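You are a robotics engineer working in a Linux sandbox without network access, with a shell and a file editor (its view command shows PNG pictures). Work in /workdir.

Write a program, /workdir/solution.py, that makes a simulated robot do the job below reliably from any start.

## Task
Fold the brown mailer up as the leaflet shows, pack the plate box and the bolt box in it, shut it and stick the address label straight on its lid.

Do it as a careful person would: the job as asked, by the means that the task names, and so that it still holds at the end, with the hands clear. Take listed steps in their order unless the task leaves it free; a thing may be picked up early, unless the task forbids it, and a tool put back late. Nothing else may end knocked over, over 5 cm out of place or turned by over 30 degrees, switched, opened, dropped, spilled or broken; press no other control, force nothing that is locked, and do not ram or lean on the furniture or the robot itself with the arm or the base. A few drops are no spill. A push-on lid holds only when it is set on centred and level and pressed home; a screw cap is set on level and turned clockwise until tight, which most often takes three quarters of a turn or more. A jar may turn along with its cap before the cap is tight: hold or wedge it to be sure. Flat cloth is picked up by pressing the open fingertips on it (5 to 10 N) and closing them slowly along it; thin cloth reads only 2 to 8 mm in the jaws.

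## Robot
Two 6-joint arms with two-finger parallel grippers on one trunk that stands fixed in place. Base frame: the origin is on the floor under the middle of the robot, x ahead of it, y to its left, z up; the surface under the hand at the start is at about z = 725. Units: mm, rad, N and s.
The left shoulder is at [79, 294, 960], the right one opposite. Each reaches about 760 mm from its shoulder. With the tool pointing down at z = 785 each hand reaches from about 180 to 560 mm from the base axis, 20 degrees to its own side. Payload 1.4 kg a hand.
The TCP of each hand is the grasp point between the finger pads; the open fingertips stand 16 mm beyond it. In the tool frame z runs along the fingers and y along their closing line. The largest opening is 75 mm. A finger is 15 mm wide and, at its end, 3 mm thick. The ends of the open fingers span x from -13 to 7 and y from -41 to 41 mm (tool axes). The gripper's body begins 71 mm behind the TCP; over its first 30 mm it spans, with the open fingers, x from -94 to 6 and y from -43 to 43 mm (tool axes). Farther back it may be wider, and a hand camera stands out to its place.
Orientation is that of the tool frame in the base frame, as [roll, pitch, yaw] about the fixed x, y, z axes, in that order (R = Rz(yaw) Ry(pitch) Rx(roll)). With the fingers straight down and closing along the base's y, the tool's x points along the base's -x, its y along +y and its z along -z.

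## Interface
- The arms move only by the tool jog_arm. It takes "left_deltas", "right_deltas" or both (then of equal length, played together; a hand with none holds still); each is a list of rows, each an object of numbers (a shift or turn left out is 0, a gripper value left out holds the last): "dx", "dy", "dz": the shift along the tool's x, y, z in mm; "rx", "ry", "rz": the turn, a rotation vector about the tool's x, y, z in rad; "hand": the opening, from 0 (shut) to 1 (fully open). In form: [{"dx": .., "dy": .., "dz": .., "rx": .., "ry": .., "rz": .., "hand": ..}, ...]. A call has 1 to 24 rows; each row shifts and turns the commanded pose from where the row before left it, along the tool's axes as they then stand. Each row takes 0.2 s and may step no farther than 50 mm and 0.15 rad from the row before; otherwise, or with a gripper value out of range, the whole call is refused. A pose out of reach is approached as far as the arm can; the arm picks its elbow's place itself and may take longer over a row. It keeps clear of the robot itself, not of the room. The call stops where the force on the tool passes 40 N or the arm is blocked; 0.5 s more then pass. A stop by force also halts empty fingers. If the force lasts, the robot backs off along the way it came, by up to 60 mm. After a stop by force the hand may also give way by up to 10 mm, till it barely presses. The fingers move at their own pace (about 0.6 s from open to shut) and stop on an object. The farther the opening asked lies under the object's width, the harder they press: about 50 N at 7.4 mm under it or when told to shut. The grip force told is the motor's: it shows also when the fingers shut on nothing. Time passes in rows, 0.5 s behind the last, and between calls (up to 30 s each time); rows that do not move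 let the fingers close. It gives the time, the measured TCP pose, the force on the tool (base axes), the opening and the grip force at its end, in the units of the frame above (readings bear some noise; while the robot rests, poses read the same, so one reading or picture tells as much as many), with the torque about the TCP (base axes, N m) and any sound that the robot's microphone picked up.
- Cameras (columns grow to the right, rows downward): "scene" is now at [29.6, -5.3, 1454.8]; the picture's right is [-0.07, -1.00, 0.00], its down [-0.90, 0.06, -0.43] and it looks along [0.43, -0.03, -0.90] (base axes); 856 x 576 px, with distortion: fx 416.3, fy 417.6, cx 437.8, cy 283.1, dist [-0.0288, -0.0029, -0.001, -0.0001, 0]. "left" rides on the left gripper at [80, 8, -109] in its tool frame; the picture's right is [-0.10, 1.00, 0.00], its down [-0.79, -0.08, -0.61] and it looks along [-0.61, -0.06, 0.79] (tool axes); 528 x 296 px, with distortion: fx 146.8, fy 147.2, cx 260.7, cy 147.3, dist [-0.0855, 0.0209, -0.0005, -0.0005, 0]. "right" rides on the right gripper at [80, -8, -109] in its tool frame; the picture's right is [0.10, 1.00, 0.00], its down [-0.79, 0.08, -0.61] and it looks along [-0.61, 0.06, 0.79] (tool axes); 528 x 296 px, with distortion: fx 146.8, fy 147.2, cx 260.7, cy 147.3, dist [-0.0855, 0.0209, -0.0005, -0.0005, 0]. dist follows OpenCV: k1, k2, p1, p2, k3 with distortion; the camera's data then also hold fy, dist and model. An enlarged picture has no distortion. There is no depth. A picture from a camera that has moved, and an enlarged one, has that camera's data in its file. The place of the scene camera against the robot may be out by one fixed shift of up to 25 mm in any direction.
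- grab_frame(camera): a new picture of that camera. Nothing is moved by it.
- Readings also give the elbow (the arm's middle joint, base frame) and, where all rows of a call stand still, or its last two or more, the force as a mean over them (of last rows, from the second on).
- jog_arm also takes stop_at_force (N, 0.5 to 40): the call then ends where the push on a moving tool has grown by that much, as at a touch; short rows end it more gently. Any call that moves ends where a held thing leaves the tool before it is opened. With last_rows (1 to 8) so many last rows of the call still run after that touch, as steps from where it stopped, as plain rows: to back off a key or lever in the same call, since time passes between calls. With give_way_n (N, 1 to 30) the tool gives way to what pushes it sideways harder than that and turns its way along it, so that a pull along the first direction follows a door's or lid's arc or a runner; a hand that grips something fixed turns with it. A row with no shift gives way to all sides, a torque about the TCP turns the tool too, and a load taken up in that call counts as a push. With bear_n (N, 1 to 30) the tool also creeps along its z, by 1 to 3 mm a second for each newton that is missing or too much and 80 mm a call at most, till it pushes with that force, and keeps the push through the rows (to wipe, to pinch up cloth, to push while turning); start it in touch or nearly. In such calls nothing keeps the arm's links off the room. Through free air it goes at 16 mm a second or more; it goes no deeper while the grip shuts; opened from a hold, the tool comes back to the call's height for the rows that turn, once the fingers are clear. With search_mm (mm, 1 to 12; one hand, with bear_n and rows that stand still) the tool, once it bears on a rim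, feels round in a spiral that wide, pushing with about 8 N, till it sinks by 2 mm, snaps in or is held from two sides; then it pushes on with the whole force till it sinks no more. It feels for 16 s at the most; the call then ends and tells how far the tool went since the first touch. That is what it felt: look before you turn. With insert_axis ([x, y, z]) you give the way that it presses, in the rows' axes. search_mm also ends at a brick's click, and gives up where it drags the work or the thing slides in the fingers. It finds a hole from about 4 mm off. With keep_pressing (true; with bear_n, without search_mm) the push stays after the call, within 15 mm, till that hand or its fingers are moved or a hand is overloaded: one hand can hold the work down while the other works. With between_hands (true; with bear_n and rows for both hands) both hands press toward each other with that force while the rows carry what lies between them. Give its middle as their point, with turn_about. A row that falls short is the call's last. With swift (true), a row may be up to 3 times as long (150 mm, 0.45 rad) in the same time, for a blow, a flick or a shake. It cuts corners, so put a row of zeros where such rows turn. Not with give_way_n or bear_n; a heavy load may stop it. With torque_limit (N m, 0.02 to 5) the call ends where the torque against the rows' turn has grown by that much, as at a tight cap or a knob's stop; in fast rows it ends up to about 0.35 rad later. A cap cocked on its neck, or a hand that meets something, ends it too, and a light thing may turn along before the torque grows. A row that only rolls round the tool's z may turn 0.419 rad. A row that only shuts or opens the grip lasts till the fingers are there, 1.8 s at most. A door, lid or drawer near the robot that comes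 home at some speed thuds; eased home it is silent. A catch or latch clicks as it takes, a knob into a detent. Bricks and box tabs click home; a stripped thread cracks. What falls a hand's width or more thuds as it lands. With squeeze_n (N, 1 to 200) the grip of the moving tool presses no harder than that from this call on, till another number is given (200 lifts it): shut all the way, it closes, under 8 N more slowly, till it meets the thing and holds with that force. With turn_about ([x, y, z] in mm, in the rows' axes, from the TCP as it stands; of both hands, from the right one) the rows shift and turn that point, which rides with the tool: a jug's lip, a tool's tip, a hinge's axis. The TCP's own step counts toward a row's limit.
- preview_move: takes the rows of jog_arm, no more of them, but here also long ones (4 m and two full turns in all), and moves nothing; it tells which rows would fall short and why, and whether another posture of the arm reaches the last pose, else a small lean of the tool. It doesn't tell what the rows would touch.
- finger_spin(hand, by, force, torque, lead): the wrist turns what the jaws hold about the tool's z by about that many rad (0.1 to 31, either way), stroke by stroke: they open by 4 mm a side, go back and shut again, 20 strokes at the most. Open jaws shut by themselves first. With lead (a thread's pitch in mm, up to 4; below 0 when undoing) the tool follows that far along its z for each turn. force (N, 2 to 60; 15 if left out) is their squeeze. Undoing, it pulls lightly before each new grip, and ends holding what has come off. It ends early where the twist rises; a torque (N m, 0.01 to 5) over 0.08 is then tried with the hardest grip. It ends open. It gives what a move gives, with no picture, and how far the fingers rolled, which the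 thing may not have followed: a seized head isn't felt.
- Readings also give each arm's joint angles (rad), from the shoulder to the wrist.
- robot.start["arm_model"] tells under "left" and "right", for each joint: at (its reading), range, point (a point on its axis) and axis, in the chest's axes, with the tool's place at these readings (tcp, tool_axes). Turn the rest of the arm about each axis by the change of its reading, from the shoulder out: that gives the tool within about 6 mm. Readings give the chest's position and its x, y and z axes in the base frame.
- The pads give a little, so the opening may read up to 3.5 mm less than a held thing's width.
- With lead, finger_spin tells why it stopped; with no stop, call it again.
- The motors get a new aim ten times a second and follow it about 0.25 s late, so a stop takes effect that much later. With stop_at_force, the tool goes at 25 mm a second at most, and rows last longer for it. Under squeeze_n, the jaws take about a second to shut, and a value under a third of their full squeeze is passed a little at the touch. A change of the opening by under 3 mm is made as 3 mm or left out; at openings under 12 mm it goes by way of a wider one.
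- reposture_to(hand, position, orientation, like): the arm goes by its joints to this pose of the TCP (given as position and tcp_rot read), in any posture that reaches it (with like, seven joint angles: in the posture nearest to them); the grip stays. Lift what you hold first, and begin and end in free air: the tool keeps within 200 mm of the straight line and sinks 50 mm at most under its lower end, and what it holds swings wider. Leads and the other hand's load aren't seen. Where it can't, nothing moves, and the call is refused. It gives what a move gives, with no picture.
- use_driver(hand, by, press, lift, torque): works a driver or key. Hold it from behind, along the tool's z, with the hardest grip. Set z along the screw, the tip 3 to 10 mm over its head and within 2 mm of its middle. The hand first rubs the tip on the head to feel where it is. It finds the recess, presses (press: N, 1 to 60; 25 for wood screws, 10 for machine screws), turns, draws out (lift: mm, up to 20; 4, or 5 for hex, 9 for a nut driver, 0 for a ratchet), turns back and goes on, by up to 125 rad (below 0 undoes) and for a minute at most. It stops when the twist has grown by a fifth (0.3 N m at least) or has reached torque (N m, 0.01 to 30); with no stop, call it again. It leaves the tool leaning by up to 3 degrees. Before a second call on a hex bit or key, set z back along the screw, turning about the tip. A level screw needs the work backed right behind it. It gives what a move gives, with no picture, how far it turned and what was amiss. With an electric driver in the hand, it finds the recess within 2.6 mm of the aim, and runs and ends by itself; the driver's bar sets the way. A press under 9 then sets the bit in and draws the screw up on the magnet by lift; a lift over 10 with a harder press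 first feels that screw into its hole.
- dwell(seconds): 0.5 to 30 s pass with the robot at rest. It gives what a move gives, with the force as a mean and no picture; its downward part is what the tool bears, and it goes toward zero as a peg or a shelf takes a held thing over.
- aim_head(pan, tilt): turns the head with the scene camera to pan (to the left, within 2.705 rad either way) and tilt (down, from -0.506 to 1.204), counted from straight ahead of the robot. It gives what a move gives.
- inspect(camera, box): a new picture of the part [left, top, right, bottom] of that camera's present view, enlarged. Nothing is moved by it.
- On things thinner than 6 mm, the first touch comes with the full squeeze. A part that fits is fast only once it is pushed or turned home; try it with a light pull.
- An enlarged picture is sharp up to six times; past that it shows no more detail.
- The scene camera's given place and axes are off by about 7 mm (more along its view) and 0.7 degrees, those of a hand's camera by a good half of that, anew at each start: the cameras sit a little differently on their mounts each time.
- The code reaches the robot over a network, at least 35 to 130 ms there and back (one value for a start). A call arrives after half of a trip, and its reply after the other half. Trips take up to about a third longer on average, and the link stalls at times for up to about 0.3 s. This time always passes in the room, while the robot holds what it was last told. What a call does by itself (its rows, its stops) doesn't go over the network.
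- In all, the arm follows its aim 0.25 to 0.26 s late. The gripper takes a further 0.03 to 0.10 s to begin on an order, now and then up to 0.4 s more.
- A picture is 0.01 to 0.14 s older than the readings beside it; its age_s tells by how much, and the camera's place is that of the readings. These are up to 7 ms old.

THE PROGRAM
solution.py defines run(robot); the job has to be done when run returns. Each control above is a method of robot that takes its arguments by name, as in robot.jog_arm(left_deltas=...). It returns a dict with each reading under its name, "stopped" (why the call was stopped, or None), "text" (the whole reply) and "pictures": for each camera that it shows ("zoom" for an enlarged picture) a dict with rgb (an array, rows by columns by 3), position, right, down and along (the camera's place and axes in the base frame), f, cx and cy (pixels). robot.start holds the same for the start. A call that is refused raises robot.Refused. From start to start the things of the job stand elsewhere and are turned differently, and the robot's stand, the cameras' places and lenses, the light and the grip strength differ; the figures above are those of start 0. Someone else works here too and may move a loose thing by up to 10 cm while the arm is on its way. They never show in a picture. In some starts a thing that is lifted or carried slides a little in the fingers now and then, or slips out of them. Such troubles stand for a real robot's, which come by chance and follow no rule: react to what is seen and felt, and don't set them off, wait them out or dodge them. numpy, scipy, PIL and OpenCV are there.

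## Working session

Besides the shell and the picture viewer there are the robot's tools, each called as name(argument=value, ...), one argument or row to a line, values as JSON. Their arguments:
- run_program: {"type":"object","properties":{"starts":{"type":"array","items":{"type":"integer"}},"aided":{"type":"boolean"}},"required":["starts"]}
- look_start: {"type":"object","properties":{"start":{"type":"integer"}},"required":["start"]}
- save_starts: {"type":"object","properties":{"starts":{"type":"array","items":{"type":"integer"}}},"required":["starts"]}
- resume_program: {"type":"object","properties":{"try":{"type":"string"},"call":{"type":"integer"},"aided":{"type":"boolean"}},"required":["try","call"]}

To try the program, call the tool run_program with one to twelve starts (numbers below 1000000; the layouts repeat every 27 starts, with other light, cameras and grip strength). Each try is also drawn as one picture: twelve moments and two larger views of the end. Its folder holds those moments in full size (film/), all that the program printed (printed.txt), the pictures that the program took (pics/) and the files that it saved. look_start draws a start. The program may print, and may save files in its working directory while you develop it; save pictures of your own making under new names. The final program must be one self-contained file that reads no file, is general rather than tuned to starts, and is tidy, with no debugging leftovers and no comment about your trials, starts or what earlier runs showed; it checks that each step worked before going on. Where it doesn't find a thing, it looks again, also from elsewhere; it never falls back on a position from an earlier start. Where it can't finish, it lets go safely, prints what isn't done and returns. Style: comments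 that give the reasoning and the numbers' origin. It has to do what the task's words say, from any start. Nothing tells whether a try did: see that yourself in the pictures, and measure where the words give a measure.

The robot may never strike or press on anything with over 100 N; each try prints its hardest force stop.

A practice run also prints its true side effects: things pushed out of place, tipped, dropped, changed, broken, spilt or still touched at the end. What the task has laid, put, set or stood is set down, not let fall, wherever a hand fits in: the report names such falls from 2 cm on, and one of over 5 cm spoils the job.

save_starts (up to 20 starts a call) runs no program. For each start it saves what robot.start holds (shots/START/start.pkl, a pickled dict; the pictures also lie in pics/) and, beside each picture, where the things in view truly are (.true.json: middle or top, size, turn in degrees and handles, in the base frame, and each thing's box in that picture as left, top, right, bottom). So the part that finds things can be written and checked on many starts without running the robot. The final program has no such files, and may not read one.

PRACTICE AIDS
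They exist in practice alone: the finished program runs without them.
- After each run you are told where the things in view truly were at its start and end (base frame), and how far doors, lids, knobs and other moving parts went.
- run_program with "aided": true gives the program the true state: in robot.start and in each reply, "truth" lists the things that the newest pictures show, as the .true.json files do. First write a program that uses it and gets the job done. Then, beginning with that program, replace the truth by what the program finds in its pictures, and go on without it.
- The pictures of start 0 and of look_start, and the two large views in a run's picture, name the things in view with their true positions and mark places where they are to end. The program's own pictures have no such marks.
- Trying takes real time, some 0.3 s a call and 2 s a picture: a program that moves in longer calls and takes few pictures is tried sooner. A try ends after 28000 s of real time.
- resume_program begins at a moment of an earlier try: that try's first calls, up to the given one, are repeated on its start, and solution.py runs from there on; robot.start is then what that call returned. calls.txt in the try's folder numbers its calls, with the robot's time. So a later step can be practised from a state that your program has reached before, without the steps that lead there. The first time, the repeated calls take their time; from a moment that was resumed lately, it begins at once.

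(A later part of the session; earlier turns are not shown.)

```bash
cd /workdir; cat src/n_place.py
```

```text
    # ------------------------------------------------------------ holding the card down

    def holder(self, hand, panel, cost, work=(), shapes=()):
        """The best way for `hand` to stand with both fingertips on the rectangle `panel` (mailer frame), or
        None. It keeps clear of the other hand's aims `work` and of the card as it is and in all `shapes`.
        `cost` rates a spot in mm."""
        rig, (x0, x1, y0, y1), options = self.rig, panel, []
        for tilt, azimuth in itertools.product((0, 12, 24, 36), range(0, 360, 30)):
            for camera in (azimuth, azimuth + 180) if tilt else (azimuth,):
                R = pointing(azimuth, tilt, camera)
                dx, dy = np.abs(R[:2, 1]) * STANCE / 2 + 8
                if x1 - x0 > 2 * dx and y1 - y0 > 2 * dy:
                    options += [Aim((x, y, CARD), R, STANCE) for x in np.arange(x0 + dx, x1 - dx, 15)
                                for y in np.linspace(y0 + dy, y1 - dy, 5)]
        price = np.array([0.1 * cost(*a.point[:2]) + 0.35 * np.degrees(np.arccos(-a.R[2, 2])) for a in options])
        tcp, R = stack(options)
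        margin = np.minimum(rig.margin(hand, self.mailer(tcp), self.mailer.R @ R), (self.mailer(tcp)[:, 0] - self.edge - 25) / 100)
        other, work = rig.arms[OTHER[hand]], [a.placed(self.mailer) for a in work] + [rig.aims[OTHER[hand]]]
        poses = [pose for a in work for pose in ((a.tcp, a.R), other.true(*other.command(a)))]
        balls = arm_balls(other, *map(np.array, zip(*poses)), max(a.opening or 0 for a in work))
        worker = cKDTree(balls[0].reshape(-1, 3)), np.tile(balls[1], len(poses))
        cards = np.vstack([card_points({**self.angles, **shape}) for shape in ({}, *shapes)])
        tree, things = cKDTree(np.vstack([self.mailer(cards[cards[:, 2] > CARD + 7]), *self.things.values()])), self.obstacles(card=False)
        best = -np.inf, None
        for i in sorted(np.flatnonzero(margin > 0.08), key=lambda i: price[i]):
            if 30 - price[i] < best[0]:
                break
            aim = options[i].placed(self.mailer)
            centres, radii = rig.balls(hand, aim, aim.opening)
            pressed = rig.arms[hand].command(aim.moved(0, force=-26 * UP))
            # The arm goes near its limits only to keep off something else.
            tight = max(0.15 - margin[i], 1.5 * (0.08 - rig.margin(hand, *pressed)), 0)
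            if tight > 0.07:
                continue
            distance, nearest = worker[0].query([centres, arm_balls(rig.arms[hand], *pressed, aim.opening)[0]], 12)
            between = ((distance - worker[1][nearest]).min((0, 2)) - radii).min() - 3
            # Card gives way to the hand, but the label would stick to it.
            free, clear = ((t.query([centres, centres + 25 * UP])[0] - radii).min() - 5 for t in (tree, things))
            score = min(between, 40) / 2 + min(free, 20) / 2 + 5 * (min(between - 10, 0) + min(free - 7, 0) + 2 * min(clear, 0))
            best = max(best, (score - price[i] - 1000 * tight, options[i]), key=lambda option: option[0])
        if best[1]:
            self.note(f"holder {hand} score {best[0]:.0f} at {best[1].point} z {best[1].R[:, 2] * 10} x {best[1].R[:, 0] * 10}")
        return best[1]

    def hold(self, hand, *wishes, force=26):
        """Holds the card down; the wishes are those of `holder`."""
        stand = self.holder(hand, *wishes)
        if stand is None:
            raise Blocked("no place to hold the card down")
        self.stand(hand, stand, force)

    def stand(self, hand, aim, force):
        self.approach(hand, aim.moved(25 * UP))
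        self.rig.press(hand, aim.placed(self.mailer), force)
        self.holding = hand

    def let_go(self, hand, rise=30):
        aim, self.holding = self.rig.aims[hand], None if self.holding == hand else self.holding
        self.rig.go({hand: [aim.moved(0), aim.moved(rise * UP)]}, step=15)

    # ------------------------------------------------------------ placing the mailer

    def space(self, frames):
        """How far (mm) the card would be from other things and from the robot's trunk, and its base from
        the table's edge, at each frame."""
        outline = frames(card_points(self.angles)[::5, None])
        gaps = self.obstacles(card=False).query(outline, distance_upper_bound=60)[0]
        # A thing has a point every 10 mm. Card within 7 mm of one is inside it; the more such card, the deeper.
        distance = np.minimum(gaps.min(0) - 3 * np.maximum((gaps < 7).sum(0) - 1, 0), outline[..., 0].min(0) - 110)
        corners = frames(np.array(list(itertools.product(BASE[:2], BASE[2:], [0])))[:, None])
        return np.minimum(np.minimum(distance, 60), corners[..., 0].min(0) - self.edge + 15)

    def rate(self, frames, work, least=-np.inf):
        """The room (mm; 100 for a radian from the arms' limits) that `work` would have with the mailer at each
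        frame. The card's own space counts as `least` or more."""
        rig, card, room = self.rig, cKDTree(card_points(self.angles)), np.maximum(self.space(frames), least) + 5
        # To brush a box that is yet to be packed does no harm, so the boxes count as 6 mm lower.
        things = cKDTree(np.vstack([cloud - 6 * UP * ("box" in name) for name, cloud in self.things.items()]))
        for hand in HANDS:
            arm = rig.arms[hand]
            if hand not in work and not self.locked:
                # It will have to hold the base down, which it can to 620 mm from its first joint.
                room = np.minimum(room, (620 - np.linalg.norm((frames(50 * SIDE[hand], 0, 0) - arm.foot)[:, :2], axis=1)) / 2)
            for step in work.get(hand, ()):
                live = np.flatnonzero(room > -15)
                aim = step.placed(frames[live])
                centres, radii = arm_balls(arm, aim.tcp, aim.R, step.opening)
                rooms = [room[live], 100 * rig.margin(hand, aim.tcp, aim.R), 100 * rig.margin(hand, *arm.command(aim)) + 4,
                         (things.query(centres, distance_upper_bound=80)[0] - radii).min(1),
                         (card.query(frames[live].local(np.swapaxes(centres[:, -LINKS:], 0, 1)), distance_upper_bound=80)[0].T - radii[-LINKS:]).min(1) + 10]
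                if step.tcp[2] < 25 and step.force[2] < -5:
                    rooms.append(aim.tcp[:, 0] - self.edge - 25)
                room[live] = np.min(rooms, 0)
        return room

    def worth(self, frames, work, least=-np.inf):
        """The room for `work`, where more than 20 mm add little and less than 10 count threefold."""
        return np.interp(self.rate(frames, work, least), (-100, 10, 20, 35), (-320, 10, 20, 26))

    def best_place(self, work):
        """The best frame for `work` that is not needlessly far away: its score, its worth and the frame."""
        def rated(*axes):
            x, y, yaw = np.reshape(np.meshgrid(*axes, indexing="ij"), (3, -1))
            places = Frame(np.c_[x, y, 0 * x + self.table], yaw)
            way = 0.03 * np.linalg.norm(places.origin - self.mailer.origin, axis=1) + 0.08 * np.abs(wrap(yaw - self.mailer.yaw))
            # Close to the trunk the arms are cramped and the card hangs over the table's edge.
            return places, self.worth(places, together(work, self.handle())), way + 0.3 * np.maximum(330 - x, 0)
        grid = range(310, 520, 15), range(-180, 350, 20), range(-130, -45, 8)
        places, worth, way = rated(*grid)
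        # Places beyond a narrow pass between other things are second best, those cut off a last resort.
        space, detour = self.space(places), 0
        for width, price in ((8, 12), (2, 45)):
            regions = ndimage.label((space > width).reshape([*map(len, grid)]), np.ones((3, 3, 3)))[0].ravel()
            detour = detour + price * (regions != regions[np.where(space > width, way, np.inf).argmin()])
        best = (worth - way - detour).argmax()
        steps = np.linspace(-1, 1, 7)
        places, worth, way = rated(places.origin[best, 0] + 15 * steps, places.origin[best, 1] + 20 * steps, places.yaw[best] + 8 * steps)
        return (worth - way).max() - detour[best], worth[(worth - way).argmax()], places[(worth - way).argmax()]

    def arrange(self, *works):
        """Moves the mailer, if need be, to where one of the `works` has room, and gives that work's number."""
        goal, stops = None, 0
        self.sight([name for name in SIZES if name in self.things])
        for count in range(12):
            # The mailer is placed to some 5 mm only. So, go by go, it may lie closer to other things.
            here = np.array([self.worth(self.mailer[None], work, min(2 * count - 8, 4))[0] for work in works])
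            if here.max() < 14 and goal is None:
                _, best, goal = max(map(self.best_place, works[:6]), key=lambda option: option[0])
            if goal is None or here.max() > min(best - 4, 14) - count or stops > 2:
                break
            self.note(f"arrange from {self.mailer.origin[:2]} {self.mailer.yaw:.0f} worth {here} to {goal.origin[:2]} {goal.yaw:.0f} worth {best:.0f}")
            try:
                (self.drag if self.handle() else self.slide)(self.route(goal))
            except Blocked as reason:
                self.note(f"BLOCKED arrange: {reason}")
                self.recover(reason)
                stops += 1
            self.review(place=(10, 4))
        self.note(f"arranged {self.mailer.origin[:2]} {self.mailer.yaw:.0f} worth {here}")
        if here.max() < -15:
            raise Blocked("there is no room")
        return int(here.argmax())

    def handle(self):
        """The pinch on a wall by which the box can be dragged, as work; none if it has to be slid."""
        if self.holding and self.rig.aims[self.holding].opening < 10:
            return {self.holding: [self.rig.aims[self.holding].placed(self.mailer.inverse())]}
        grips = [(hand, front_grip(hand)) for hand in ("right", "left") if len(self.locked) == 2] + [(hand, side_grip(hand)) for hand in sorted(self.locked)]
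        for hand, grip in grips * int(self.bent("lid") < 45):
            if self.room(hand, [grip, grip.moved(55 * UP)], LID) > 3:
                return {hand: [grip]}
        return {}

    def hold_wall(self, hand, grip=None):
        """Lets the hand pinch a wall of the box and press it down."""
        if self.holding == hand and self.rig.aims[hand].opening < 10:
            return
        if self.holding:
            self.release()
            self.look()
        grip = grip or (front_grip if len(self.locked) == 2 else side_grip)(hand)
        self.approach(hand, grip.moved(55 * UP))
        self.play(hand, [grip], step=12)
        self.play(hand, [grip.moved(0, 0)] * 4, squeeze_n=30)
        if self.rig.opening(hand) < 1 and not self.dry:
            raise Blocked("the wall is not between the fingers")
        # A force at the root of the fingers bends the wrist less than one at their tips.
        self.rig.go({hand: self.rig.here(hand, vec(6, 0, -25)).moved(0, 0, -14 * UP)}, step=8, squeeze_n=200)
        self.holding = hand

    def bent(self, *creases):
        return sum(self.angles.get(name, 0.0) for name in creases)

    def route(self, goal):
        """Frames that lead the mailer to `goal` past the other things. It may turn either way round."""
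        start, best = self.mailer, (np.inf,)
        # On a short way, a detour would only make the mailer overshoot its goal.
        aside = range(-120, 121, 15) if apart(start, goal) > 45 else [0]
        shifts = np.array(list(itertools.product(aside, aside, [0])), float)
        links = (np.linalg.norm(shifts[:, None] - shifts, axis=-1) / 10) ** 2
        spin = wrap(goal.yaw - start.yaw)
        for angle in [spin] + [spin - 360 * np.sign(spin)] * int(abs(spin) > 90):
            parts = np.linspace(0, 1, int(max(abs(angle) / 10, np.linalg.norm(goal.origin - start.origin) / 25)) + 3)
            stations = [Frame(start.origin + (goal.origin - start.origin) * t + shifts, np.full(len(shifts), start.yaw + angle * t)) for t in parts]
            costs = [np.maximum(20 - self.space(f), 0) ** 2 + np.maximum(10 - self.rate(f, self.handle()), 0) ** 2 / 3 + 4 for f in stations]
            costs[0] = costs[-1] = np.where(shifts.any(1), np.inf, 0)
            chain, cost = cheapest_chain(costs, links)
            best = min(best, (cost, [f[i] for f, i in zip(stations, chain)]), key=lambda b: b[0])
        self.note(f"route cost {best[0]:.0f} space {min(self.space(f[None])[0] for f in best[1]):.0f}")
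        return best[1]

    def footholds(self, hand, stroke):
        """The best ways for a shut fingertip to stand on level card while the mailer goes through the frames
        `stroke`. For each its room (mm), its spot in the mailer's frame, and its aims as one array."""
        rig, poses, spots = self.rig, panel_poses(self.angles), []
        for name, (R, t) in poses.items():
            low, high = SAMPLES[name].min(0) + 22, SAMPLES[name].max(0) - 22
            if abs(R[2, 2]) > cos(4) and (low < high)[:2].all() and "wing" not in name:
                spots += [R @ vec(x, y, 0) + t + CARD / 2 * UP for x in (low[0], high[0]) for y in (low[1], high[1])]
        cards, things, options = card_points(self.angles), self.obstacles(card=False), []
        ways = [(0, 0), (90, 0), (0, 15), (0, 30)] + [(SIDE[hand] * a, t) for a in (45, 90) for t in (15, 30)]
        # Hands on spots close together have to lean apart.
        for spot, choice in itertools.product(spots, (ways, ways[-1:])):
            raised, best = cKDTree(np.vstack([cards[cards[:, 2] > spot[2] + 7], 999 * UP])), (-np.inf,)
            for (azimuth, tilt), camera in itertools.product(choice, (0, 180)):
                R = pointing(azimuth, tilt, azimuth + camera)
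                aim = Aim(stroke(spot), np.tile(R, (len(stroke.yaw), 1, 1)), 0)
                room = min(100 * rig.margin(hand, aim.tcp, aim.R).min(), aim.point[:, 0].min() - self.edge - 15, 25)
                if room - tilt / 6 > max(best[0], 0):
                    pulling = rig.arms[hand].command(aim.moved(0, force=7 * unit(np.gradient(aim.point, axis=0)) - 13 * UP))
                    centres, radii = rig.balls(hand, aim, 0)
                    free = np.minimum(things.query(centres)[0], raised.query(stroke.local(np.swapaxes(centres, 0, 1)))[0].T)
                    room = min(room, (free - radii).min(), 100 * rig.margin(hand, *pulling).min())
                    best = max(best, (room - tilt / 6, spot, aim), key=lambda b: b[0])
            options += [best] * int(best[0] > 2)
        return options

    def slide(self, frames):
        """Draws the mailer along the first few of `frames` by a fingertip of each hand. One hand alone cannot
        steer it, since the card rubs on the table as far out as its panels reach; it can only bring it nearer."""
        rig = self.rig
        self.release()
        self.park()
        worth = lambda left, right: min(left[0], right[0], 15) + min(np.linalg.norm(left[1] - right[1]), 280) / 8
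        between = lambda left, right: gap(rig.balls("left", left[2], 0), rig.balls("right", right[2], 0)).min()
        for count in (7, 5, 3, 2, 4):
            stroke = Frame([f.origin for f in frames[:count]], [f.yaw for f in frames[:count]])
            options = {hand: self.footholds(hand, stroke) for hand in HANDS}
            pairs = sorted(itertools.product(*options.values()), key=lambda p: -worth(*p))
            stands = next((dict(zip(HANDS, p)) for p in pairs[:400] if worth(*p) > 24 and between(*p) > 45), None)
            if stands:
                break
        else:
            singles = [{hand: option} for hand in HANDS for option in options[hand]]
            if not singles:
                raise Blocked("the mailer is out of reach")
            middle = card_points(self.angles).mean(0)
            stands = min(singles, key=lambda single: sum(np.linalg.norm(spot - middle) for _, spot, _ in single.values()))
        self.note(f"slide {len(stroke.yaw)} of {len(frames)}", *[f"{h} {p[0]:.0f} {p[1][:2]} {p[2].R[0, :, 2] * 10}" for h, p in stands.items()])
        ways = {hand: [Aim(point, aim.R[0], 0) for point in aim.point] for hand, (_, _, aim) in stands.items()}
        for hand, way in ways.items():
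            self.approach(hand, way[0].moved(25 * UP).placed(self.mailer.inverse()))
        try:
            self.draw(ways, 13)
        finally:
            self.mailer = min(frames[:count], key=lambda f: sum(np.linalg.norm(f(spot) - rig.tip(hand)) for hand, (_, spot, _) in stands.items()))
        self.park()

    def draw(self, ways, force=11):
        """Stands each hand of {hand: aims} on its first aim, and draws what lies under it along the others."""
        rig, bias, plans = self.rig, {hand: np.zeros(3) for hand in ways}, {}
        heading = lambda way: way / (np.linalg.norm(way) + 2)
        for hand, way in ways.items():
            rig.press(hand, way[0], force)
            # The joints' play takes up about 8 mm before a fingertip moves.
            plan = [(two.moved(8 * heading(two.point - one.point)), heading(two.point - one.point)) for one, two in zip(way, way[1:])]
            plans[hand] = plan + plan[-1:] * 7

        # The friction on the table, about 0.35, bends the soft arms back by 6 mm a newton. It is fed forward,
        # and what they still lag adds to the pull, up to what the fingertips' own friction can give.
        def pulling(hand, aim):
            pull = 0.35 * force * heading(lag(hand, aim)) + bias[hand]
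            return aim.moved(0, force=pull * min(0.62 * force / (np.linalg.norm(pull) + 1e-9), 1) - force * UP)
        lag = lambda hand, aim: (aim.point - rig.tip(hand, aim.at)) * (1 - UP)
        for stage in zip(*plans.values()):
            rig.go({hand: pulling(hand, aim) for hand, (aim, _) in zip(ways, stage)}, step=12)
            for hand, (aim, _) in zip(ways, stage):
                bias[hand] = 0.9 * bias[hand] + 0.15 * lag(hand, aim) * (not self.dry)
            if all(lag(hand, plan[-1][0]) @ plan[-1][1] < 2.5 and step is plan[-1] for step, (hand, plan) in zip(stage, plans.items())):
                break
        self.note("slid", *[f"miss {lag(h, plans[h][-1][0])} bias {bias[h]}" for h in ways])
        # Bent arms would shoot the load on as they lift.
        rest = {hand: rig.here(hand, way[0].at).moved(0, 0) for hand, way in ways.items()}
        rig.go({hand: [aim.moved(0, force=-force * UP), aim, aim.moved(30 * UP)] for hand, aim in rest.items()}, step=15)

    def drag(self, frames):
        """Moves the box along `frames` by the wall that a hand holds."""
        self.park()
        rig, ((hand, (grip,)),) = self.rig, self.handle().items()
        self.hold_wall(hand, grip)
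        held = rig.aims[hand]
        grip = rig.here(hand, held.at).moved(0, held.opening, -3 * UP).placed(self.mailer.inverse())
        rig.go({hand: [grip.placed(frame) for frame in frames]}, step=15, swing=0.06)
        # Friction keeps the soft arm some millimetres back.
        goal = rig.aims[hand]
        for _ in range(2):
            rig.go({hand: rig.aims[hand].moved((goal.point - rig.tip(hand, goal.at)) * (1 - UP), force=goal.force)}, step=8)
        rig.go({hand: goal.moved(0, force=held.force)}, step=8)
        self.mailer = frames[-1]

    # ------------------------------------------------------------ folding

    def play(self, hand, aims, **options):
        """Plays aims given in the mailer's frame. A hand that holds the card down leans against their push."""
        paths = {hand: [a.placed(self.mailer) for a in aims]}
        if self.holding == OTHER[hand]:
            stand = self.rig.aims[self.holding]
            paths[self.holding] = [stand.moved(0, force=stand.force * UP - 0.7 * a.force * (1 - UP))
                                   for a in paths[hand]]
        self.rig.go(paths, **options)
```

```bash
cd /workdir; cat src/p_pack.py; grep -n "def sight" -A48 src/m_job.py
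```

```text
    # ------------------------------------------------------------ packing

    def remember(self, name, block):
        """Notes where a thing is. What lies in or on the mailer is in nothing's way."""
        self.blocks[name] = block
        self.things.pop(name, None)
        if not self.contains(block):
            self.things[name] = block.points()
            if name == "label":
                # A touch pulls it off its feeder, so it counts as 5 mm larger all round.
                self.things[name] = Block(block.centre, block.R, block.size + 10).points()
                self.things["feeder"] = Block(block(0, FEEDER_BEHIND, -FEEDER[2] / 2), block.R, FEEDER).points()

    def contains(self, block):
        return (np.abs(self.mailer.local(block.centre)[:2]) < (100, 60)).all()

    def sight(self, names, camera="scene"):
        """Looks for the named things. Gives those that the camera does not show."""
        missing, card = [], Card(self.mailer, self.angles)
        view = self.view(camera, hidden_by=card) if names else None
        for name in names:
            block = locate_thing(view, name, self.table + FEEDER[2] * (name == "label"))
            if block is None:
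                missing.append(name)
                continue
            if self.contains(block):
                # There it lies on the mailer's floor or lid, and so elsewhere on the same line of sight.
                z = self.table + (LABEL_SPOT[2] if name == "label" else CARD + block.size[2] / 2)
                block = Block(view.on_level(view.project(block.centre), z)[0], block.R, block.size)
            if camera == "scene":
                block = fit_block(self.view(camera, block.points(), card), name, block, (5, 5, 0, 0, 0, 3), (6, 4, 3, 2, 2))[0]
            if name not in self.blocks or np.linalg.norm(block.centre - self.blocks[name].centre) > 4:
                self.note(f"sight {name} {camera} {block.centre} {block.yaw:.1f} local {self.mailer.local(block.centre)} {wrap(2 * (block.yaw - self.mailer.yaw)) / 2:.1f}")
            self.remember(name, block)
        return missing

    def survey(self, names):
        """Finds the named things, moving the arms out of the camera's way as need be."""
        for aside in (400, 120, 560):
            for hand in {"right" if name == "label" else "left" for name in names} - {self.holding}:
                self.travel(hand, self.home(hand, aside))
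            names = self.sight(names)
            if not names:
                return
        for name in names:
            if name not in self.blocks or not self.peep(name):
                raise GiveUp(f"the {name} is not to be seen")

    def peep(self, name):
        """Looks with a hand's camera round where a thing was last seen; the standing lid may hide it."""
        hand = "right" if name == "label" else "left"
        if hand == self.holding:
            self.release()
        tree, upright = self.obstacles(), ATTITUDES[ATTITUDES[:, 2, 2] < -0.85]
        for shift in ((0, 0), (60, 0), (-60, 0), (0, 80), (0, -80)):
            aims = [Aim(self.blocks[name].centre + vec(*shift, height), R, OPEN) for R in upright for height in (90, 140)]
            room = np.minimum(self.clearance(hand, aims, tree), 200 * self.rig.margin(hand, *stack(aims)))
            if room.max() > 15:
                self.travel(hand, aims[np.argmax(np.minimum(room, 30) - [30 * aim.R[2, 2] for aim in aims])])
                self.rig.wait(0.5)
                if not self.sight([name], hand):
                    return True
        return False

    def shove(self, name, shifts):
        """Draws a box along by a fingertip on its top, by the first of the `shifts` for which the arm has room."""
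        block, cloud = self.blocks[name], self.things.pop(name, None)
        tree, top, best = self.obstacles(), block(0, 0, block.size[2] / 2), (-np.inf,)
        fingers = [Aim(top, R, 0, at=fingertip(R, UP, -2)) for R in ATTITUDES[ATTITUDES[:, 2, 2] < -0.6]]
        for shift in shifts:
            steps = np.linspace(0, 1, int(np.linalg.norm(shift) / 25) + 2)[:, None] * shift
            stages = [[aim.moved(step) for aim in fingers] for step in (45 * UP, *steps, shift + 30 * UP)]
            room = np.min([np.minimum(100 * self.rig.margin("left", *stack(aims)), self.clearance("left", aims, tree) + 8) for aims in stages], 0)
            choice = np.argmax(np.minimum(room, 20) - [15 * aim.R[2, 2] for aim in fingers])
            best = max(best, (room[choice], [fingers[choice].moved(step) for step in steps]), key=lambda option: option[0])
            if best[0] > 12:
                break
        aims = best[1]
        self.note(f"shove {name} {aims[-1].point - top} room {best[0]:.0f}")
        if cloud is not None:
            self.things[name] = cloud
        self.travel("left", aims[0].moved(45 * UP))
        self.draw({"left": aims})
        self.remember(name, Block(block.centre + aims[-1].point - top, block.R, block.size))

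    def fetch(self, name):
        """Draws a box that cannot be gripped where it lies to a free place, about 400 mm from the arm's foot."""
        cloud, centre = self.things.pop(name), self.blocks[name].centre
        tree, self.things[name] = self.obstacles(), cloud

        def worth(shift):
            free = [min(tree.query(cloud[::3] + part * shift)[0].min(), 60) for part in (0.1, 0.3, 0.5, 0.7, 1)]
            off = abs(np.linalg.norm((centre + shift - self.rig.arms["left"].foot)[:2]) - 400)
            return 10 * min(*free, 15) + 2 * free[-1] - off - 5 * max(self.edge + 15 - cloud[:, 0].min() - shift[0], 0)
        shifts = [length * vec(cos(a), sin(a), 0) for length in (50, 90, 130) for a in range(0, 360, 20)]
        self.shove(name, sorted(shifts, key=worth, reverse=True)[:5])
        self.park()
        self.review()

    def choose_grip(self, name):
        """The left hand's grip (an aim in the box's own axes) and the box's turn in the mailer that leave
        most room, and the room that the grip has on the table."""
        block, best, cloud = self.blocks[name], (-np.inf,), self.things.pop(name)
        tree, way = self.obstacles(), lowering(name)
        for lean, end, along in itertools.product(range(-40, 41, 10), (0, 180), (-20, -10, 0, 10, 20)):
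            grip = box_grip(name, lean, end, along)
            picks = [grip.placed(block).moved(up * UP) for up in (0, 60)]
            room = min(self.clearance("left", picks, tree, table=False).min(), 100 * self.reach("left", picks))
            for flip in (0, 180):
                puts = [grip.placed(Block(place.centre, place.R @ yawed(flip), place.size)).moved(0, block.size[1] + 4) for place in way]
                rooms = room, self.room("left", puts, LID), 4 * self.room("left", puts, PANELS) + 20
                score = sum(min(r, 25) + 4 * min(r - 10, 0) for r in rooms) - 0.2 * abs(along) - 0.15 * abs(lean)
                best = max(best, (score, grip, yawed(flip), room), key=lambda option: option[0])
        self.note("grip", name, f"score {best[0]:.0f} room {best[3]:.0f}", best[1].point, best[1].R[:, 2] * 10)
        self.things[name] = cloud
        return best[1:]

    def take_up(self, hand, held, origin, manner):
        self.carried = Carried(hand, held, origin, manner)
        self.rig.arms[hand].load = np.array([(*p, 5) for p in held.points(20)])

    def unload(self):
        self.rig.arms[self.carried.hand].load, self.carried = np.zeros((0, 4)), None

    def put_back(self):
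        hand, _, origin, _ = self.carried
        self.travel(hand, origin.moved(30 * UP, 0))
        self.rig.go({hand: origin.moved(0, 0)}, step=8)
        self.unload()
        self.rig.open(hand, origin.opening)
        self.let_go(hand, 50)

    def pick(self, name):
        """Makes room for the box in the mailer's place, then grips and lifts it."""
        rig, fetched, way = self.rig, 0, lowering(name)
        for _ in range(6):
            self.arrange(*[{"left": [box_grip(name, lean, end, 0).placed(place) for place in way[::2]]} for lean in (-20, 0, 20) for end in (0, 180)])
            self.release()
            self.look()
            self.survey([name])
            if self.contains(self.blocks[name]):
                raise Blocked(f"the {name} is in the mailer")
            block, (grip, flip, room) = self.blocks[name], self.choose_grip(name)
            if room < 8 - 4 * fetched:
                self.fetch(name)
                fetched += 1
                continue
            self.travel("left", grip.placed(block).moved(50 * UP))
            mend = rig.settle("left", grip.placed(block).moved(50 * UP))
            view = self.view("left")
            seen, matched, _ = fit_block(view, name, block, (8, 8, 0, 0, 0, 4))
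            self.note(f"hover {(seen.centre - block.centre) * 10} {seen.yaw - block.yaw:.1f} share {matched:.2f}")
            self.seen_block(view, seen)
            # Otherwise it has been moved since the scene camera saw it.
            if matched > 0.7:
                break
            self.park()
        else:
            raise Blocked(f"the {name} cannot be gripped")
        origin = mend(grip.placed(seen))
        rig.go({"left": [origin.moved(20 * UP), origin]}, step=10)
        rig.go({"left": [origin.moved(0, 0)] * 6}, squeeze_n=20)
        self.trace("gripped", "left")
        p, R = rig.pose("left")
        self.take_up("left", Block((seen.centre - p) @ R * (1, 0, 1), grip.R.T, seen.size), origin, flip)
        self.check_grip()
        del self.things[name]
        rig.go({"left": origin.moved(30 * UP, 0)}, step=10)

    def check_grip(self):
        # The pads give, so the opening reads up to 3.5 mm less than the box's width (task sheet).
        if abs(self.rig.opening("left") - self.carried.held.size[1] + 1) > 5:
            self.unload()
            raise Blocked("the box is not between the fingers")

    def putting(self, name, held):
        """The aims that lower the carried box into the mailer, if it lies in the hand as `held`."""
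        return [Aim(place.centre, place.R @ self.carried.manner @ held.R.T, 0, at=held.centre) for place in lowering(name)]

    def put_in(self, name):
        rig, held = self.rig, self.carried.held
        self.check_grip()
        self.approach("left", self.putting(name, held)[0].moved(15 * UP))
        self.check_grip()
        # It may have slid and turned between the fingers.
        p, R = rig.pose("left")
        view = self.view("left")
        seen, matched, _ = fit_block(view, name, Block(p + R @ held.centre, R @ held.R, held.size), (12, 1, 4, 1, 6, 1), (20, 12, 8, 5, 3, 2, 2))
        self.note(f"held {held.centre * 10} {(seen.centre - p) @ R * 10} {np.degrees(rotvec(held.R.T @ R.T @ seen.R))} share {matched:.2f}")
        self.seen_block(view, seen)
        if matched > 0.7:
            held = Block((held.centre + ((seen.centre - p) @ R - held.centre) * 0.8) * (1, 0, 1), R.T @ seen.R, held.size)
        aims = [aim.placed(self.mailer) for aim in self.putting(name, held)]
        mend = rig.settle("left", aims[1])
        rig.go({"left": [mend(aim) for aim in aims[2:]]}, step=5)
        self.check_grip()
        self.trace(f"down {self.mailer.local(rig.tip('left', held.centre))}", "left")
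        self.unload()
        self.remember(name, Block(aims[-1].point, aims[-1].R @ held.R, held.size))
        rig.open("left", held.size[1] + 6)
        last = rig.aims["left"]
        rig.go({"left": [last.moved(25 * last.R @ held.R[:, 2]), mend(aims[0]).moved(0, last.opening)]}, step=10)

    def pack(self, name):
        if self.carried:
            self.check_grip()
            # After a stop it is still in the hand. The mailer may have been moved to where that has no room.
            aims = [aim.placed(self.mailer) for aim in self.putting(name, self.carried.held)]
            if min(100 * self.reach("left", aims), self.clearance("left", aims, self.obstacles(card=False)).min() + 10) < 5:
                self.put_back()
        elif self.contains(self.blocks[name]):
            self.hold_wall("right")
            self.shove(name, [(self.mailer(lowering(name)[-1].centre * (1, 1.2, 0)) - self.blocks[name].centre) * (1 - UP)])
            return
        if not self.carried:
            self.pick(name)
        self.put_in(name)

    def stowed(self, name):
        """Whether the box is seen to lie in the mailer, clear of where wings, tuck and second box have to go."""
        if self.carried:
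            return False
        if self.sight([name]) and name not in self.things:
            # It was let go inside, where a hand or the front wall may hide it. But it may have missed the mailer.
            self.release()
            self.survey([name])
            self.park()
            self.review()
        points = self.mailer.local(self.blocks[name].points())
        return np.abs(points[:, 0]).max() < 90 and points[:, 1].max() < 66 and points[:, 1].min() > (5 if name == "plate box" else -54)

    def seen_block(self, view, block):
        pass
```

```bash
cd /workdir; cat src/g_moves.py | sed -n 60,252p; cat src/c_rig.py
```

```text
    """A pried wing, lightly pinched, is the handle by which lid and back wall are swung over."""

    def __init__(self, hand, angles, over=142):
        self.hand, self.over, self.flat = hand, over, angles["back"] < 15
        self.pries = [Pry(hand, crease(f"{hand} wing", {}, y=y), 54.5, AWAY, lean) for y, lean in ((202, 42), (188, 46), (202, 30))]
        self.entry = [self.grip(0, 0, 50, 76, 30), self.grip(0, 0, 50, 68, 4), self.grip(0, 0, 50, 24, 4)]
        self.pinch = [self.grip(0, 0, opening, 24, 5 + (opening == 0)) for opening in (40, 30, 20, 10, 7, 0)]
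        start = 3 if self.flat else min(angles["back"], 62)
        self.first, self.second = self.arc(start, start + 17, 84), self.arc(46, 84, over)
        if not self.flat:
            # After a fold that fell short the wing stands free in the air.
            spot = crease(f"{hand} wing", angles, y=192).at(angles[f"{hand} wing"], 24)
            self.pinch = [Aim(spot, self.first[0].R, opening) for opening in (50, 20, 0)]
            self.entry = [self.pinch[0].moved(-back * self.first[0].R[:, 2]) for back in (65, 0)]
        # The other hand stands on the base, and then on its side flap. There the wing sweeps past its camera,
        # so it keeps as far out as it has room for: 6 mm clear at the first stand, brushing it at the last.
        self.stands = [mirrored(OTHER[hand], -x, -19, CARD, 0, tilt, 0, STANCE, 26) for x in (160, 154, 148) for tilt in (30, 24)]
        self.work = {hand: self.entry + self.first[::3] + self.second[::-3],
                     OTHER[hand]: [mirrored(OTHER[hand], 0, -25, CARD, 90, 12, -90, STANCE, 26), self.stands[-1]]}

    def grip(self, angle, force=0.0, opening=0, radius=22, under=None):
        # The wing bends and turns in the pinch on the way, which keeps the wrist within its range.
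        lean, bend = np.interp(angle, (0, 20, 85, 125), (26, 20, -25, -42)), np.interp(angle, (0, 70, 142), (27, 24, -12))
        wall, wing = crease("back", {}), crease(f"{self.hand} wing", {"back": angle}, y=192)
        R = wing.astride(bend, wall.along(angle), lean)
        point = wing.at(bend, radius, 2) if under is None else wing.at(0, radius, -under)
        return Aim(point, R, opening, force * wall.normal(angle), fingertip(R, -wing.normal(bend), opening))

    def arc(self, start, loaded, end):
        return [self.grip(a, np.interp(a, (start, loaded), (0.3, 2.6))) for a in np.linspace(start, end, int((end - start) / 8) + 1)]


class SideRoll:
    """One finger lifts the pried side and bends its inner wall over; then the other finger backs the outer
    wall, and the hand shuts on both. Last, the palm presses the tabs into their slots."""

    def __init__(self, hand, first=0, bent=17):
        """`first` and `bent` are the angles that outer and inner wall have kept from an earlier go."""
        self.hand, self.root = hand, crease(f"{hand} outer", {}, y=29)
        low = np.interp(bent, (12, 17), (1, 5))
        self.entry = [self.finger(self.root.at(0, r, -z), 48, 0) for r, z in ((150, 40), (141, low), (120, low))]
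        # The inner crease gives by some 25 degrees under the push. The finger moves down the inner wall as
        # soon as it can, lest that wall slip away under it.
        bent = max(bent, 15)
        self.lift = [self.pushing(up, bent + np.interp(up, (0, 25), (9, 25)), 50, np.interp(up, (15, 45), (1.8, 2.2)),
                                  OPEN if first > 15 else np.interp(up, (35, 75), (0, OPEN)), np.interp(up, (15, 45), (50, 32)), np.interp(up, (0, 35), (12, 1)))
                     for up in np.linspace(max(first, 4), 84, 12)]
        self.bend = [self.pushing(87, over, attack, 150 / radius, OPEN, radius, lean=lean)
                     for over, attack, radius, lean in ((46, 52, 37, 33), (58, 57, 43, 38), (70, 62, 48, 43), (82, 66, 50, 48)) if over > min(bent + 20, 80)]
        self.close = [self.closing(over) for over in (88, 100, 110, 120, 130, 142, 155, 168) if over > min(bent, 115)]
        if bent > 60 and first > 15:
            # A push on so bent an inner wall would bend it on, not raise the outer one.
            self.bend = self.bend * int(bent < 80)
            R = self.root.astride(62, AWAY, 48)
            self.lift = [Aim(self.root.at(up, 48, 2), R, OPEN, 3.5 * self.root.normal(up), fingertip(R, self.root.flat)) for up in np.linspace(min(first, 80), 88, 8)]
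        if first > 15:
            self.entry = [self.lift[0].moved(15 * self.root.flat - back * self.lift[0].R[:, 2]) for back in (50, 0)]
        shut = Aim(self.root.at(90, 17, -3.2), self.close[-1].R, 0, at=self.close[-1].at * (1, 0, 1))
        self.palm = shut.tcp + shut.R @ PALM
        rolled = [Aim(self.palm, self.attitude(roll), 20, -24 * UP, PALM) for roll in (0, 22)]
        self.work = {hand: self.entry + (self.lift + self.bend + self.close)[::2] + rolled}
        self.stand = {OTHER[hand]: [mirrored(OTHER[hand], -59, -25, CARD, 90, 12, -90, STANCE, 22)]}
        # The back ear lies under the lid's wing, which leaves the hand about one way to fold it.
        self.ear = {hand: [mirrored(hand, -149, 68, 25, 0, 52, -84), mirrored(hand, -64, 48, 25, 49, 52, -35)]}

    def attitude(self, roll):
        return self.root.astride(90 + roll, AWAY, 48)

    def shape(self, up, over):
        """The side's creases with its outer wall at `up` and its inner wall bent by `over` against that."""
        top = np.interp(over, (0, 40, 125, 180), (0, 10, 10, 60))
        return {f"{self.hand} outer": up, f"{self.hand} top": top, f"{self.hand} inner": over - top}

    def finger(self, point, attack, opening, force=None, lean=30):
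        R = self.root.astride(attack, AWAY, lean)
        return Aim(point, R, opening, force, fingertip(R, self.root.normal(attack), opening))

    def on_wall(self, up, over, radius, behind=1.0):
        return outside(self.shape(up, over), f"{self.hand} inner", SIDE[self.hand] * (177.4 + radius), 29, behind)

    def pushing(self, up, over, attack, force, opening, radius=50, behind=1.0, lean=30):
        point, normal = self.on_wall(up, over, radius, behind)
        return self.finger(point, attack, opening, force * normal, lean)

    def closing(self, over):
        """The outer fingertip on the outer wall, with the inner one where it bends the inner wall to `over`."""
        attack, point = np.interp(over, (90, 135, 160), (66, 84, 90)), self.on_wall(88, over, np.interp(over, (85, 140), (51, 43)))[0]
        opening = ((self.root.at(88, 42, CARD / 2) - point) @ self.root.flat) / sin(attack) - 1
        inner = self.finger(point, attack, opening, lean=48)
        at = fingertip(inner.R, self.root.flat, opening)
        return Aim(inner.tcp + inner.R @ at, inner.R, opening, np.interp(over, (110, 170), (-4, 0)) * UP, at)


def front_grip(hand):
    """A pinch on the front wall. It leans far outwards, clear of lid and wings."""
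    hinge = crease("front", {}, x=45 * SIDE[hand])
    return Aim(hinge.at(90, 36), hinge.astride(90, vec(-SIDE[hand], 0, 0), 42), 24)


def side_grip(hand):
    """A pinch on a locked side wall, whose middle lies 3 mm inside its crease."""
    hinge = crease(f"{hand} outer", {}, y=29)
    return Aim(hinge.at(90, 28, -3.2), hinge.astride(90, AWAY, 48), 32)


class WingFold:
    """The wing is pinched and turned about its crease; a push would fold the lid as well."""

    def __init__(self, hand, angles, over=146, last=88):
        """It is turned to `over`, and let go at `last`, where it comes to rest."""
        self.hand, self.over, self.first, self.last = hand, over, angles[f"{hand} wing"], last
        self.hinge = crease(f"{hand} wing", angles, y=209)
        # Its own weight does not keep the box from turning along. So the other hand lays the slanted edges
        # of its fingers across the side wall, where it is out of the way.
        self.rest = Aim((-105 * SIDE[hand], -24, 66), mirrored(OTHER[hand], 0, 0, 0, 0, 51, 0).R, 24, at=vec(-19, 0, 1))
        self.work = {hand: [self.grip(self.first, 40, 55), self.grip(last, 36, 55)] + [self.grip(a) for a in np.linspace(self.first, over, 6)],
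                     OTHER[hand]: [self.rest.moved(0, force=-9 * UP)]}

    def grip(self, angle, opening=0, back=0):
        R = self.hinge.astride(angle, -UP, 49) @ yawed(180)
        return Aim(self.hinge.at(angle, 35) - back * R[:, 2], R, opening)


class TuckFold:
    """The tuck's crease is as stiff as the lid's, so a push would fold the lid instead. The left hand
    pinches the tuck and turns it, while it leans on the lid the other way; then it sets the lid upright."""

    def __init__(self, angles, over=122, back=-45):
        self.angles, lid, first = angles, angles["lid"], angles["tuck"]
        self.entry = [self.grip(lid, first, 0, 50, 78), self.grip(lid, first, 0, 50)]
        self.arc = [self.grip(np.interp(a, (first, over), (lid, back)), a, np.interp(a, (first, first + 40), (0, 5))) for a in np.linspace(first, over, 14)]
        self.forward = [self.grip(a, over + back - a, force) for a, force in zip(np.linspace(back, 6, 6), (4, 2, 0, -1, -2, -2))]
        self.out = [self.grip(-2, 70)] + [self.grip(-2, 70, 0, 50)] * 3 + [self.grip(-2, 70, 0, 50, 78)]
        self.work = {"left": self.entry + self.arc[1::3] + self.forward[1::2] + self.out[-1:]}

    def grip(self, lid, tuck, force=0.0, opening=0, radius=24):
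        hinge = crease("tuck", {**self.angles, "lid": lid}, x=-10)
        aim = Aim(hinge.at(tuck, radius), hinge.astride(tuck, vec(1, 0, 0), 40), opening)
        # Equal and opposite moments at both creases are one force through the lid's middle.
        middle = hinge.at(0, -59)
        return Aim(middle, aim.R, opening, -force * hinge.raised, (middle - aim.tcp) @ aim.R)


class LidFold:
    """One fingertip of the left hand bends the tuck under and the other comes behind the lid. So held, the lid
    is carried down till the tuck is behind the front wall. Then the hand rolls onto the finger on the lid,
    which lets the tuck out, and presses. Only the tuck's spring against the front wall keeps the lid shut,
    so the tuck is bent little farther than the 102 degrees that it takes to pass that wall."""

    BENT, ROLL, RADIUS, SIDEWAYS = 118, 30, 36, vec(1, 0, 0)

    def __init__(self, angles):
        self.angles, lid, first = angles, angles["lid"], min(angles["tuck"], 100)
        self.entry = self.bending(lid, first, 20, 0, 30)
        self.bend = [self.bending(np.interp(a, (first, self.BENT), (lid, 8)), a, np.interp(a, (100, self.BENT), (20, 0)), np.interp(a, (first, first + 25), (1, 5)))
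                     for a in np.linspace(first, self.BENT, 9)]
        self.carry = [self.carrying(a) for a in np.linspace(10, 72, 15)]
        self.roll = [self.pressing(72, aslant, opening) for aslant, opening in ((33, 42), (39, 46), (48, 52), (60, 58), (72, 62))]
        self.press = [self.pressing(a, a, 62) for a in (76, 81, 86, 90)]
        self.work = {"left": [self.entry] + self.bend[::4] + self.carry[::4] + self.roll[::2] + self.press[-1:]}

    def fold(self, lid):
        return crease("tuck", {**self.angles, "lid": lid}, x=5)

    def bending(self, lid, tuck, gap, force, behind=CARD / 2):
        hinge, aslant = self.fold(lid), np.interp(tuck, (70, self.BENT - 10), (5, self.ROLL))
        point, R = hinge.at(tuck, self.RADIUS, behind), hinge.astride(-aslant, self.SIDEWAYS, 45)
        opening = min(((point - hinge.point) @ hinge.raised + CARD / 2 + gap) / cos(aslant) - 2, OPEN)
        return Aim(point, R, opening, force * unit(hinge.at(0, -118) - point), fingertip(R, hinge.raised, opening))

    def carrying(self, lid):
        # Bearing down shuts the lid, which takes 3.6 N there, and keeps the box from sliding.
        down = np.interp(lid, (20, 60), (6.5, 4.2))
        return self.bending(lid, self.BENT, 0, 0).moved(0, force=-down * UP - max(3.6 - down * sin(lid), 0) / cos(lid) * AWAY)

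    def pressing(self, lid, aslant, opening, force=5.5):
        hinge = self.fold(lid)
        R = hinge.astride(-aslant, self.SIDEWAYS, 45)
        return Aim(hinge.at(0, -self.RADIUS, CARD / 2), R, opening, -force * UP, fingertip(R, -hinge.normal(-aslant), opening))


def box_grip(name, lean, end, along):
    """A grip across the box, in its own axes, with the fingertips 5 mm above its underside."""
    R = yawed(end) @ axes(vec(sin(lean), 0, -cos(lean)), vec(1, 0, 0))
    return Aim((along, 0, 5 - SIZES[name][2] / 2), R, SIZES[name][1] + 22, at=fingertip(R, UP) * (1, 0, 1))


def lowering(name):
    """The box's places on its way into the mailer. The fingers are too thick to stand between a box and a
    wall, so the first box goes to the back wall tilted."""
    x, tilt, ys = {"plate box": (-12, 22, (0, 8, 16, 31, 31)), "bolt box": (15, 0, (-14, -22, -23, -18, -18))}[name]
    floor = CARD + SIZES[name][1] / 2 * sin(tilt) + SIZES[name][2] / 2 * cos(tilt)
    return [Block((x, y, floor + up), turn(vec(np.radians(tilt), 0, 0)), SIZES[name]) for y, up in zip(ys, (80, 40, 20, 3, -1.5))]


# ---------------------------------------------------------------- moving the hands

class Rig:
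    """Both arms. The robot takes relative rows only, so the commanded poses are kept here."""

    def __init__(self, robot):
        self.robot, self.reading = robot, robot.start
        chest = np.array(robot.start["chest position"], float)
        self.arms = {h: Arm(robot.start["arm_model"][h], chest) for h in HANDS}
        self.commanded = {h: self.read(h) for h in HANDS}
        self.mounts = {h: (robot.start["pictures"][h]["position"] - self.read(h)[0]) @ self.read(h)[1] for h in HANDS}
        self.aims = {h: self.here(h) for h in HANDS}
        self.clicks, self.adrift = 0, set()

    def read(self, hand):
        return (np.array(self.reading[hand + "_position"], float),
                Rotation.from_euler("xyz", self.reading[hand + "_tcp_rot"]).as_matrix())

    def pose(self, hand):
        return self.arms[hand].true(*self.read(hand))

    def camera_error(self, hand, read, errors=None):
        """The rigid motion (R, t) from where the hand's camera is said to be to where it is."""
        arm = self.arms[hand]
        errors = arm.errors if errors is None else errors
        p, R = arm.true(*read, errors)
        Q = R @ turn(np.radians(errors[12:])) @ read[1].T
        return Q, p + R @ (self.mounts[hand] + errors[9:12]) - Q @ (read[0] + read[1] @ self.mounts[hand])

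    def tip(self, hand, at=TIP):
        p, R = self.pose(hand)
        return p + R @ at

    def here(self, hand, at=TIP):
        return Aim(self.tip(hand, at), self.pose(hand)[1], at=at)

    def force(self, hand):
        """The force on the tool."""
        return np.array(self.reading[hand + "_ft_force"], float)

    def opening(self, hand):
        return self.reading[hand + "_gripper_width"]

    def squeeze(self, hand):
        return self.reading[hand + "_gripper_force"]

    def call(self, control, **arguments):
        try:
            self.reading = getattr(self.robot, control)(**arguments)
        except self.robot.Refused as reason:
            self.aims = {h: self.here(h) for h in HANDS}
            raise Blocked(reason) from None
        self.clicks += self.reading["text"].count("click")

    def rows(self, goals, step, swing):
        """Cuts the way through `goals` ({hand: (position, attitude, opening)}) into rows.
        Each comes with the commanded poses that it leads to."""
        now, rows = dict(self.commanded), []
        for goal in goals:
            start = dict(now)
            turns = {h: rotvec(start[h][1].T @ goal[h][1]) for h in goal}
            count = int(np.ceil(max(1, *(max(np.linalg.norm(goal[h][0] - start[h][0]) / step,
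                                             np.linalg.norm(turns[h]) / swing) - 1e-6 for h in goal))))
            for share in np.arange(1, count + 1) / count:
                row = {}
                for h, (end, _, opening) in goal.items():
                    p, R = start[h][0] + (end - start[h][0]) * share, start[h][1] @ turn(turns[h] * share)
                    delta = np.r_[now[h][1].T @ (p - now[h][0]), rotvec(now[h][1].T @ R)]
                    row[h] = dict(zip(("dx", "dy", "dz", "rx", "ry", "rz"), map(float, delta)))
                    if opening is not None:
                        row[h]["hand"] = float(np.clip(opening / OPEN, 0, 1))
                    now[h] = p, R
                rows.append((row, dict(now)))
        return rows

    def send(self, goals, step, swing, **options):
        """Plays `goals`. If it is stopped, it gives the reason and the goals (for both hands) that are left."""
        rows = self.rows(goals, step, swing)
        for first in range(0, len(rows), 24):
            part = rows[first:first + 24]
            self.call("jog_arm", **{h + "_deltas": [row[h] for row, _ in part] for h in part[0][0]}, **options)
            reason = self.reading["stopped"] or "".join(re.findall(r"\w+ hand out of reach.*?row \d+", self.reading["text"])[:1])
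            if reason:
                # A stop changes the commands of both hands, and so does a row that falls short.
                self.reckon()
                return reason, [{h: (*poses[h], OPEN * row[h]["hand"] if "hand" in row.get(h, ()) else None) for h in HANDS}
                                for row, poses in rows[first + int(re.search(r"row (\d+)", reason)[1]) - 1:]]
            self.commanded = part[-1][1]
        return None, []

    def go(self, paths, step=30.0, swing=0.13, **options):
        """Plays {hand: aim or list of aims} together, `step` mm and `swing` rad a row at the most."""
        paths = {h: path if isinstance(path, list) else [path] for h, path in paths.items()}
        aims = [{h: path[min(i, len(path) - 1)] for h, path in paths.items()} for i in range(max(map(len, paths.values())))]
        goals, left, stalls = [{h: (*self.arms[h].command(a), a.opening) for h, a in both.items()} for both in aims], np.inf, 0
        while True:
            reason, goals = self.send(goals, step, swing, **options)
            if not reason:
                return self.aims.update(aims[-1])
            # A pressing finger that slips on the card can jolt the force reading past its limit, and card may spring
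            # out from between the fingers. Neither is a reason to give up, unless the move gets no farther.
            hand = re.search(r"(left|right) hand", reason)[1]
            pressing = any(a.force.any() for a in [self.aims[hand], *paths.get(hand, ())])
            stalls = 0 if len(goals) < left - 1 else stalls + 1
            go_on = stalls < 3 if "held thing" in reason else not stalls and pressing and "force" in reason
            # A stop takes the load off both arms; the one that held the card down gets it back first.
            for h in HANDS:
                if self.aims[h].force[2] < -10 and (go_on or h != hand):
                    self.send([{h: (*goals[0][h][:2], None)}], 10, swing)
            if not go_on:
                self.aims = {h: self.here(h) for h in HANDS}
                raise Blocked(reason)
            step, left = min(step, 12), len(goals)

    def reckon(self):
        """Works out the hands' commands, roughly: the load that is read stems from how far each joint trails
        them. A newton of noise makes 6 mm, so several readings are taken."""
        loads = []
        for seconds in [1.5] + [0.5] * 9:
            self.wait(seconds)
            loads.append([(self.force(hand), self.reading[hand + "_wrist_torque"]) for hand in HANDS])
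        for hand, (force, torque) in zip(HANDS, np.mean(loads, 0)):
            arm, (p, R) = self.arms[hand], self.read(hand)
            q = arm.solve(p, R, False)[0]
            p0, R0, pts, axs = arm.chain(q)
            torques = np.cross(axs, p0 - pts) @ force / 1000 + axs @ torque
            p1, R1 = arm.chain(q - torques / arm.STIFFNESS / 1.06)[:2]
            self.commanded[hand] = p + p1 - p0, R1 @ R0.T @ R
        self.adrift = set(HANDS)

    def reset(self, hand):
        """Gives a hand in free air its present pose as its command, which is then known exactly again."""
        pose = self.read(hand)
        self.call("reposture_to", hand=hand, position=self.reading[hand + "_position"],
                  orientation=self.reading[hand + "_tcp_rot"], like=self.reading[hand + "_joint angles"])
        self.commanded[hand] = pose
        self.adrift.discard(hand)

    def settle(self, hand, aim):
        """Goes to an aim in free air and makes up for sag and friction. Gives a function that does so for
        other aims nearby."""
        shift, spin = np.zeros(3), np.zeros(3)
        mend = lambda a: Aim(a.point + shift, turn(spin) @ a.R, a.opening, a.force, a.at)
        for _ in range(4):
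            self.go({hand: mend(aim)}, step=15)
            miss, twist = aim.point - self.tip(hand, aim.at), rotvec(aim.R @ self.pose(hand)[1].T)
            if np.linalg.norm(miss) < 1.2 and np.linalg.norm(twist) < 0.012:
                break
            shift, spin = np.clip(shift + 0.8 * miss, -15, 15), np.clip(spin + 0.8 * twist, -0.08, 0.08)
        return mend

    def open(self, hand, width):
        """Opens the jaws without a move that could fall short. They may drop a hand that bears on them."""
        for _ in range(2):
            if not self.send([{hand: (*self.commanded[hand], width)}] * 2, 1, 1, squeeze_n=200)[0]:
                break
        self.aims[hand] = self.aims[hand].moved(0, width, self.aims[hand].force)

    def wait(self, seconds):
        self.call("dwell", seconds=seconds)

    def touch(self, hand, aim):
        """Lowers the tool point from where it is onto the surface at `aim`; gives the height read there."""
        self.go({hand: [aim.moved(12 * UP), aim.moved(-2 * UP), aim.moved(-4 * UP, force=-3 * UP)]}, step=7)
        return self.tip(hand, aim.at)[2]

    def press(self, hand, aim, force):
        """Stands the hand on `aim` with a downward force. The arm is stiff that way, so the full force is
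        fed forward from the pose read in a light touch, not from the pose aimed at."""
        self.go({hand: [aim.moved(6 * UP), aim, aim.moved(0, force=-9 * UP)]}, step=8)
        self.go({hand: self.here(hand, aim.at).moved(0, aim.opening, -force * UP)}, step=6)

    def balls(self, hand, aim=None, opening=None):
        aim = aim or self.aims[hand]
        return arm_balls(self.arms[hand], aim.tcp, aim.R, self.opening(hand) if opening is None else opening)

    def margin(self, hand, p, R):
        """How far poses are from the arm's limits (rad). The robot refuses poses with any part of the
        hand within 170 mm of the trunk's middle plane; 100 mm from there count as one radian."""
        balls = hand_balls(OPEN)
        ahead = (p[..., None, 0] + R[..., 0, :] @ balls[:, :3].T - balls[:, 3]).min(-1)
        return np.minimum(self.arms[hand].solve(p, R)[1], (ahead - 160) / 100)

    def glide(self, hand, start, end):
        """Waypoints from one aim to another with all joints turning evenly, which keeps off their limits."""
        arm = self.arms[hand]
        a, b = arm.solve(start.tcp, start.R)[0], arm.solve(end.tcp, end.R)[0]
        poses = [arm.place(q) for q in np.linspace(a, b, int(max(np.abs(b - a).max() / 0.1, np.linalg.norm(end.tcp - start.tcp) / 25)) + 2)[1:-1]]
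        return [Aim(p + R @ TIP, R, end.opening) for p, R in poses] + [end]
```

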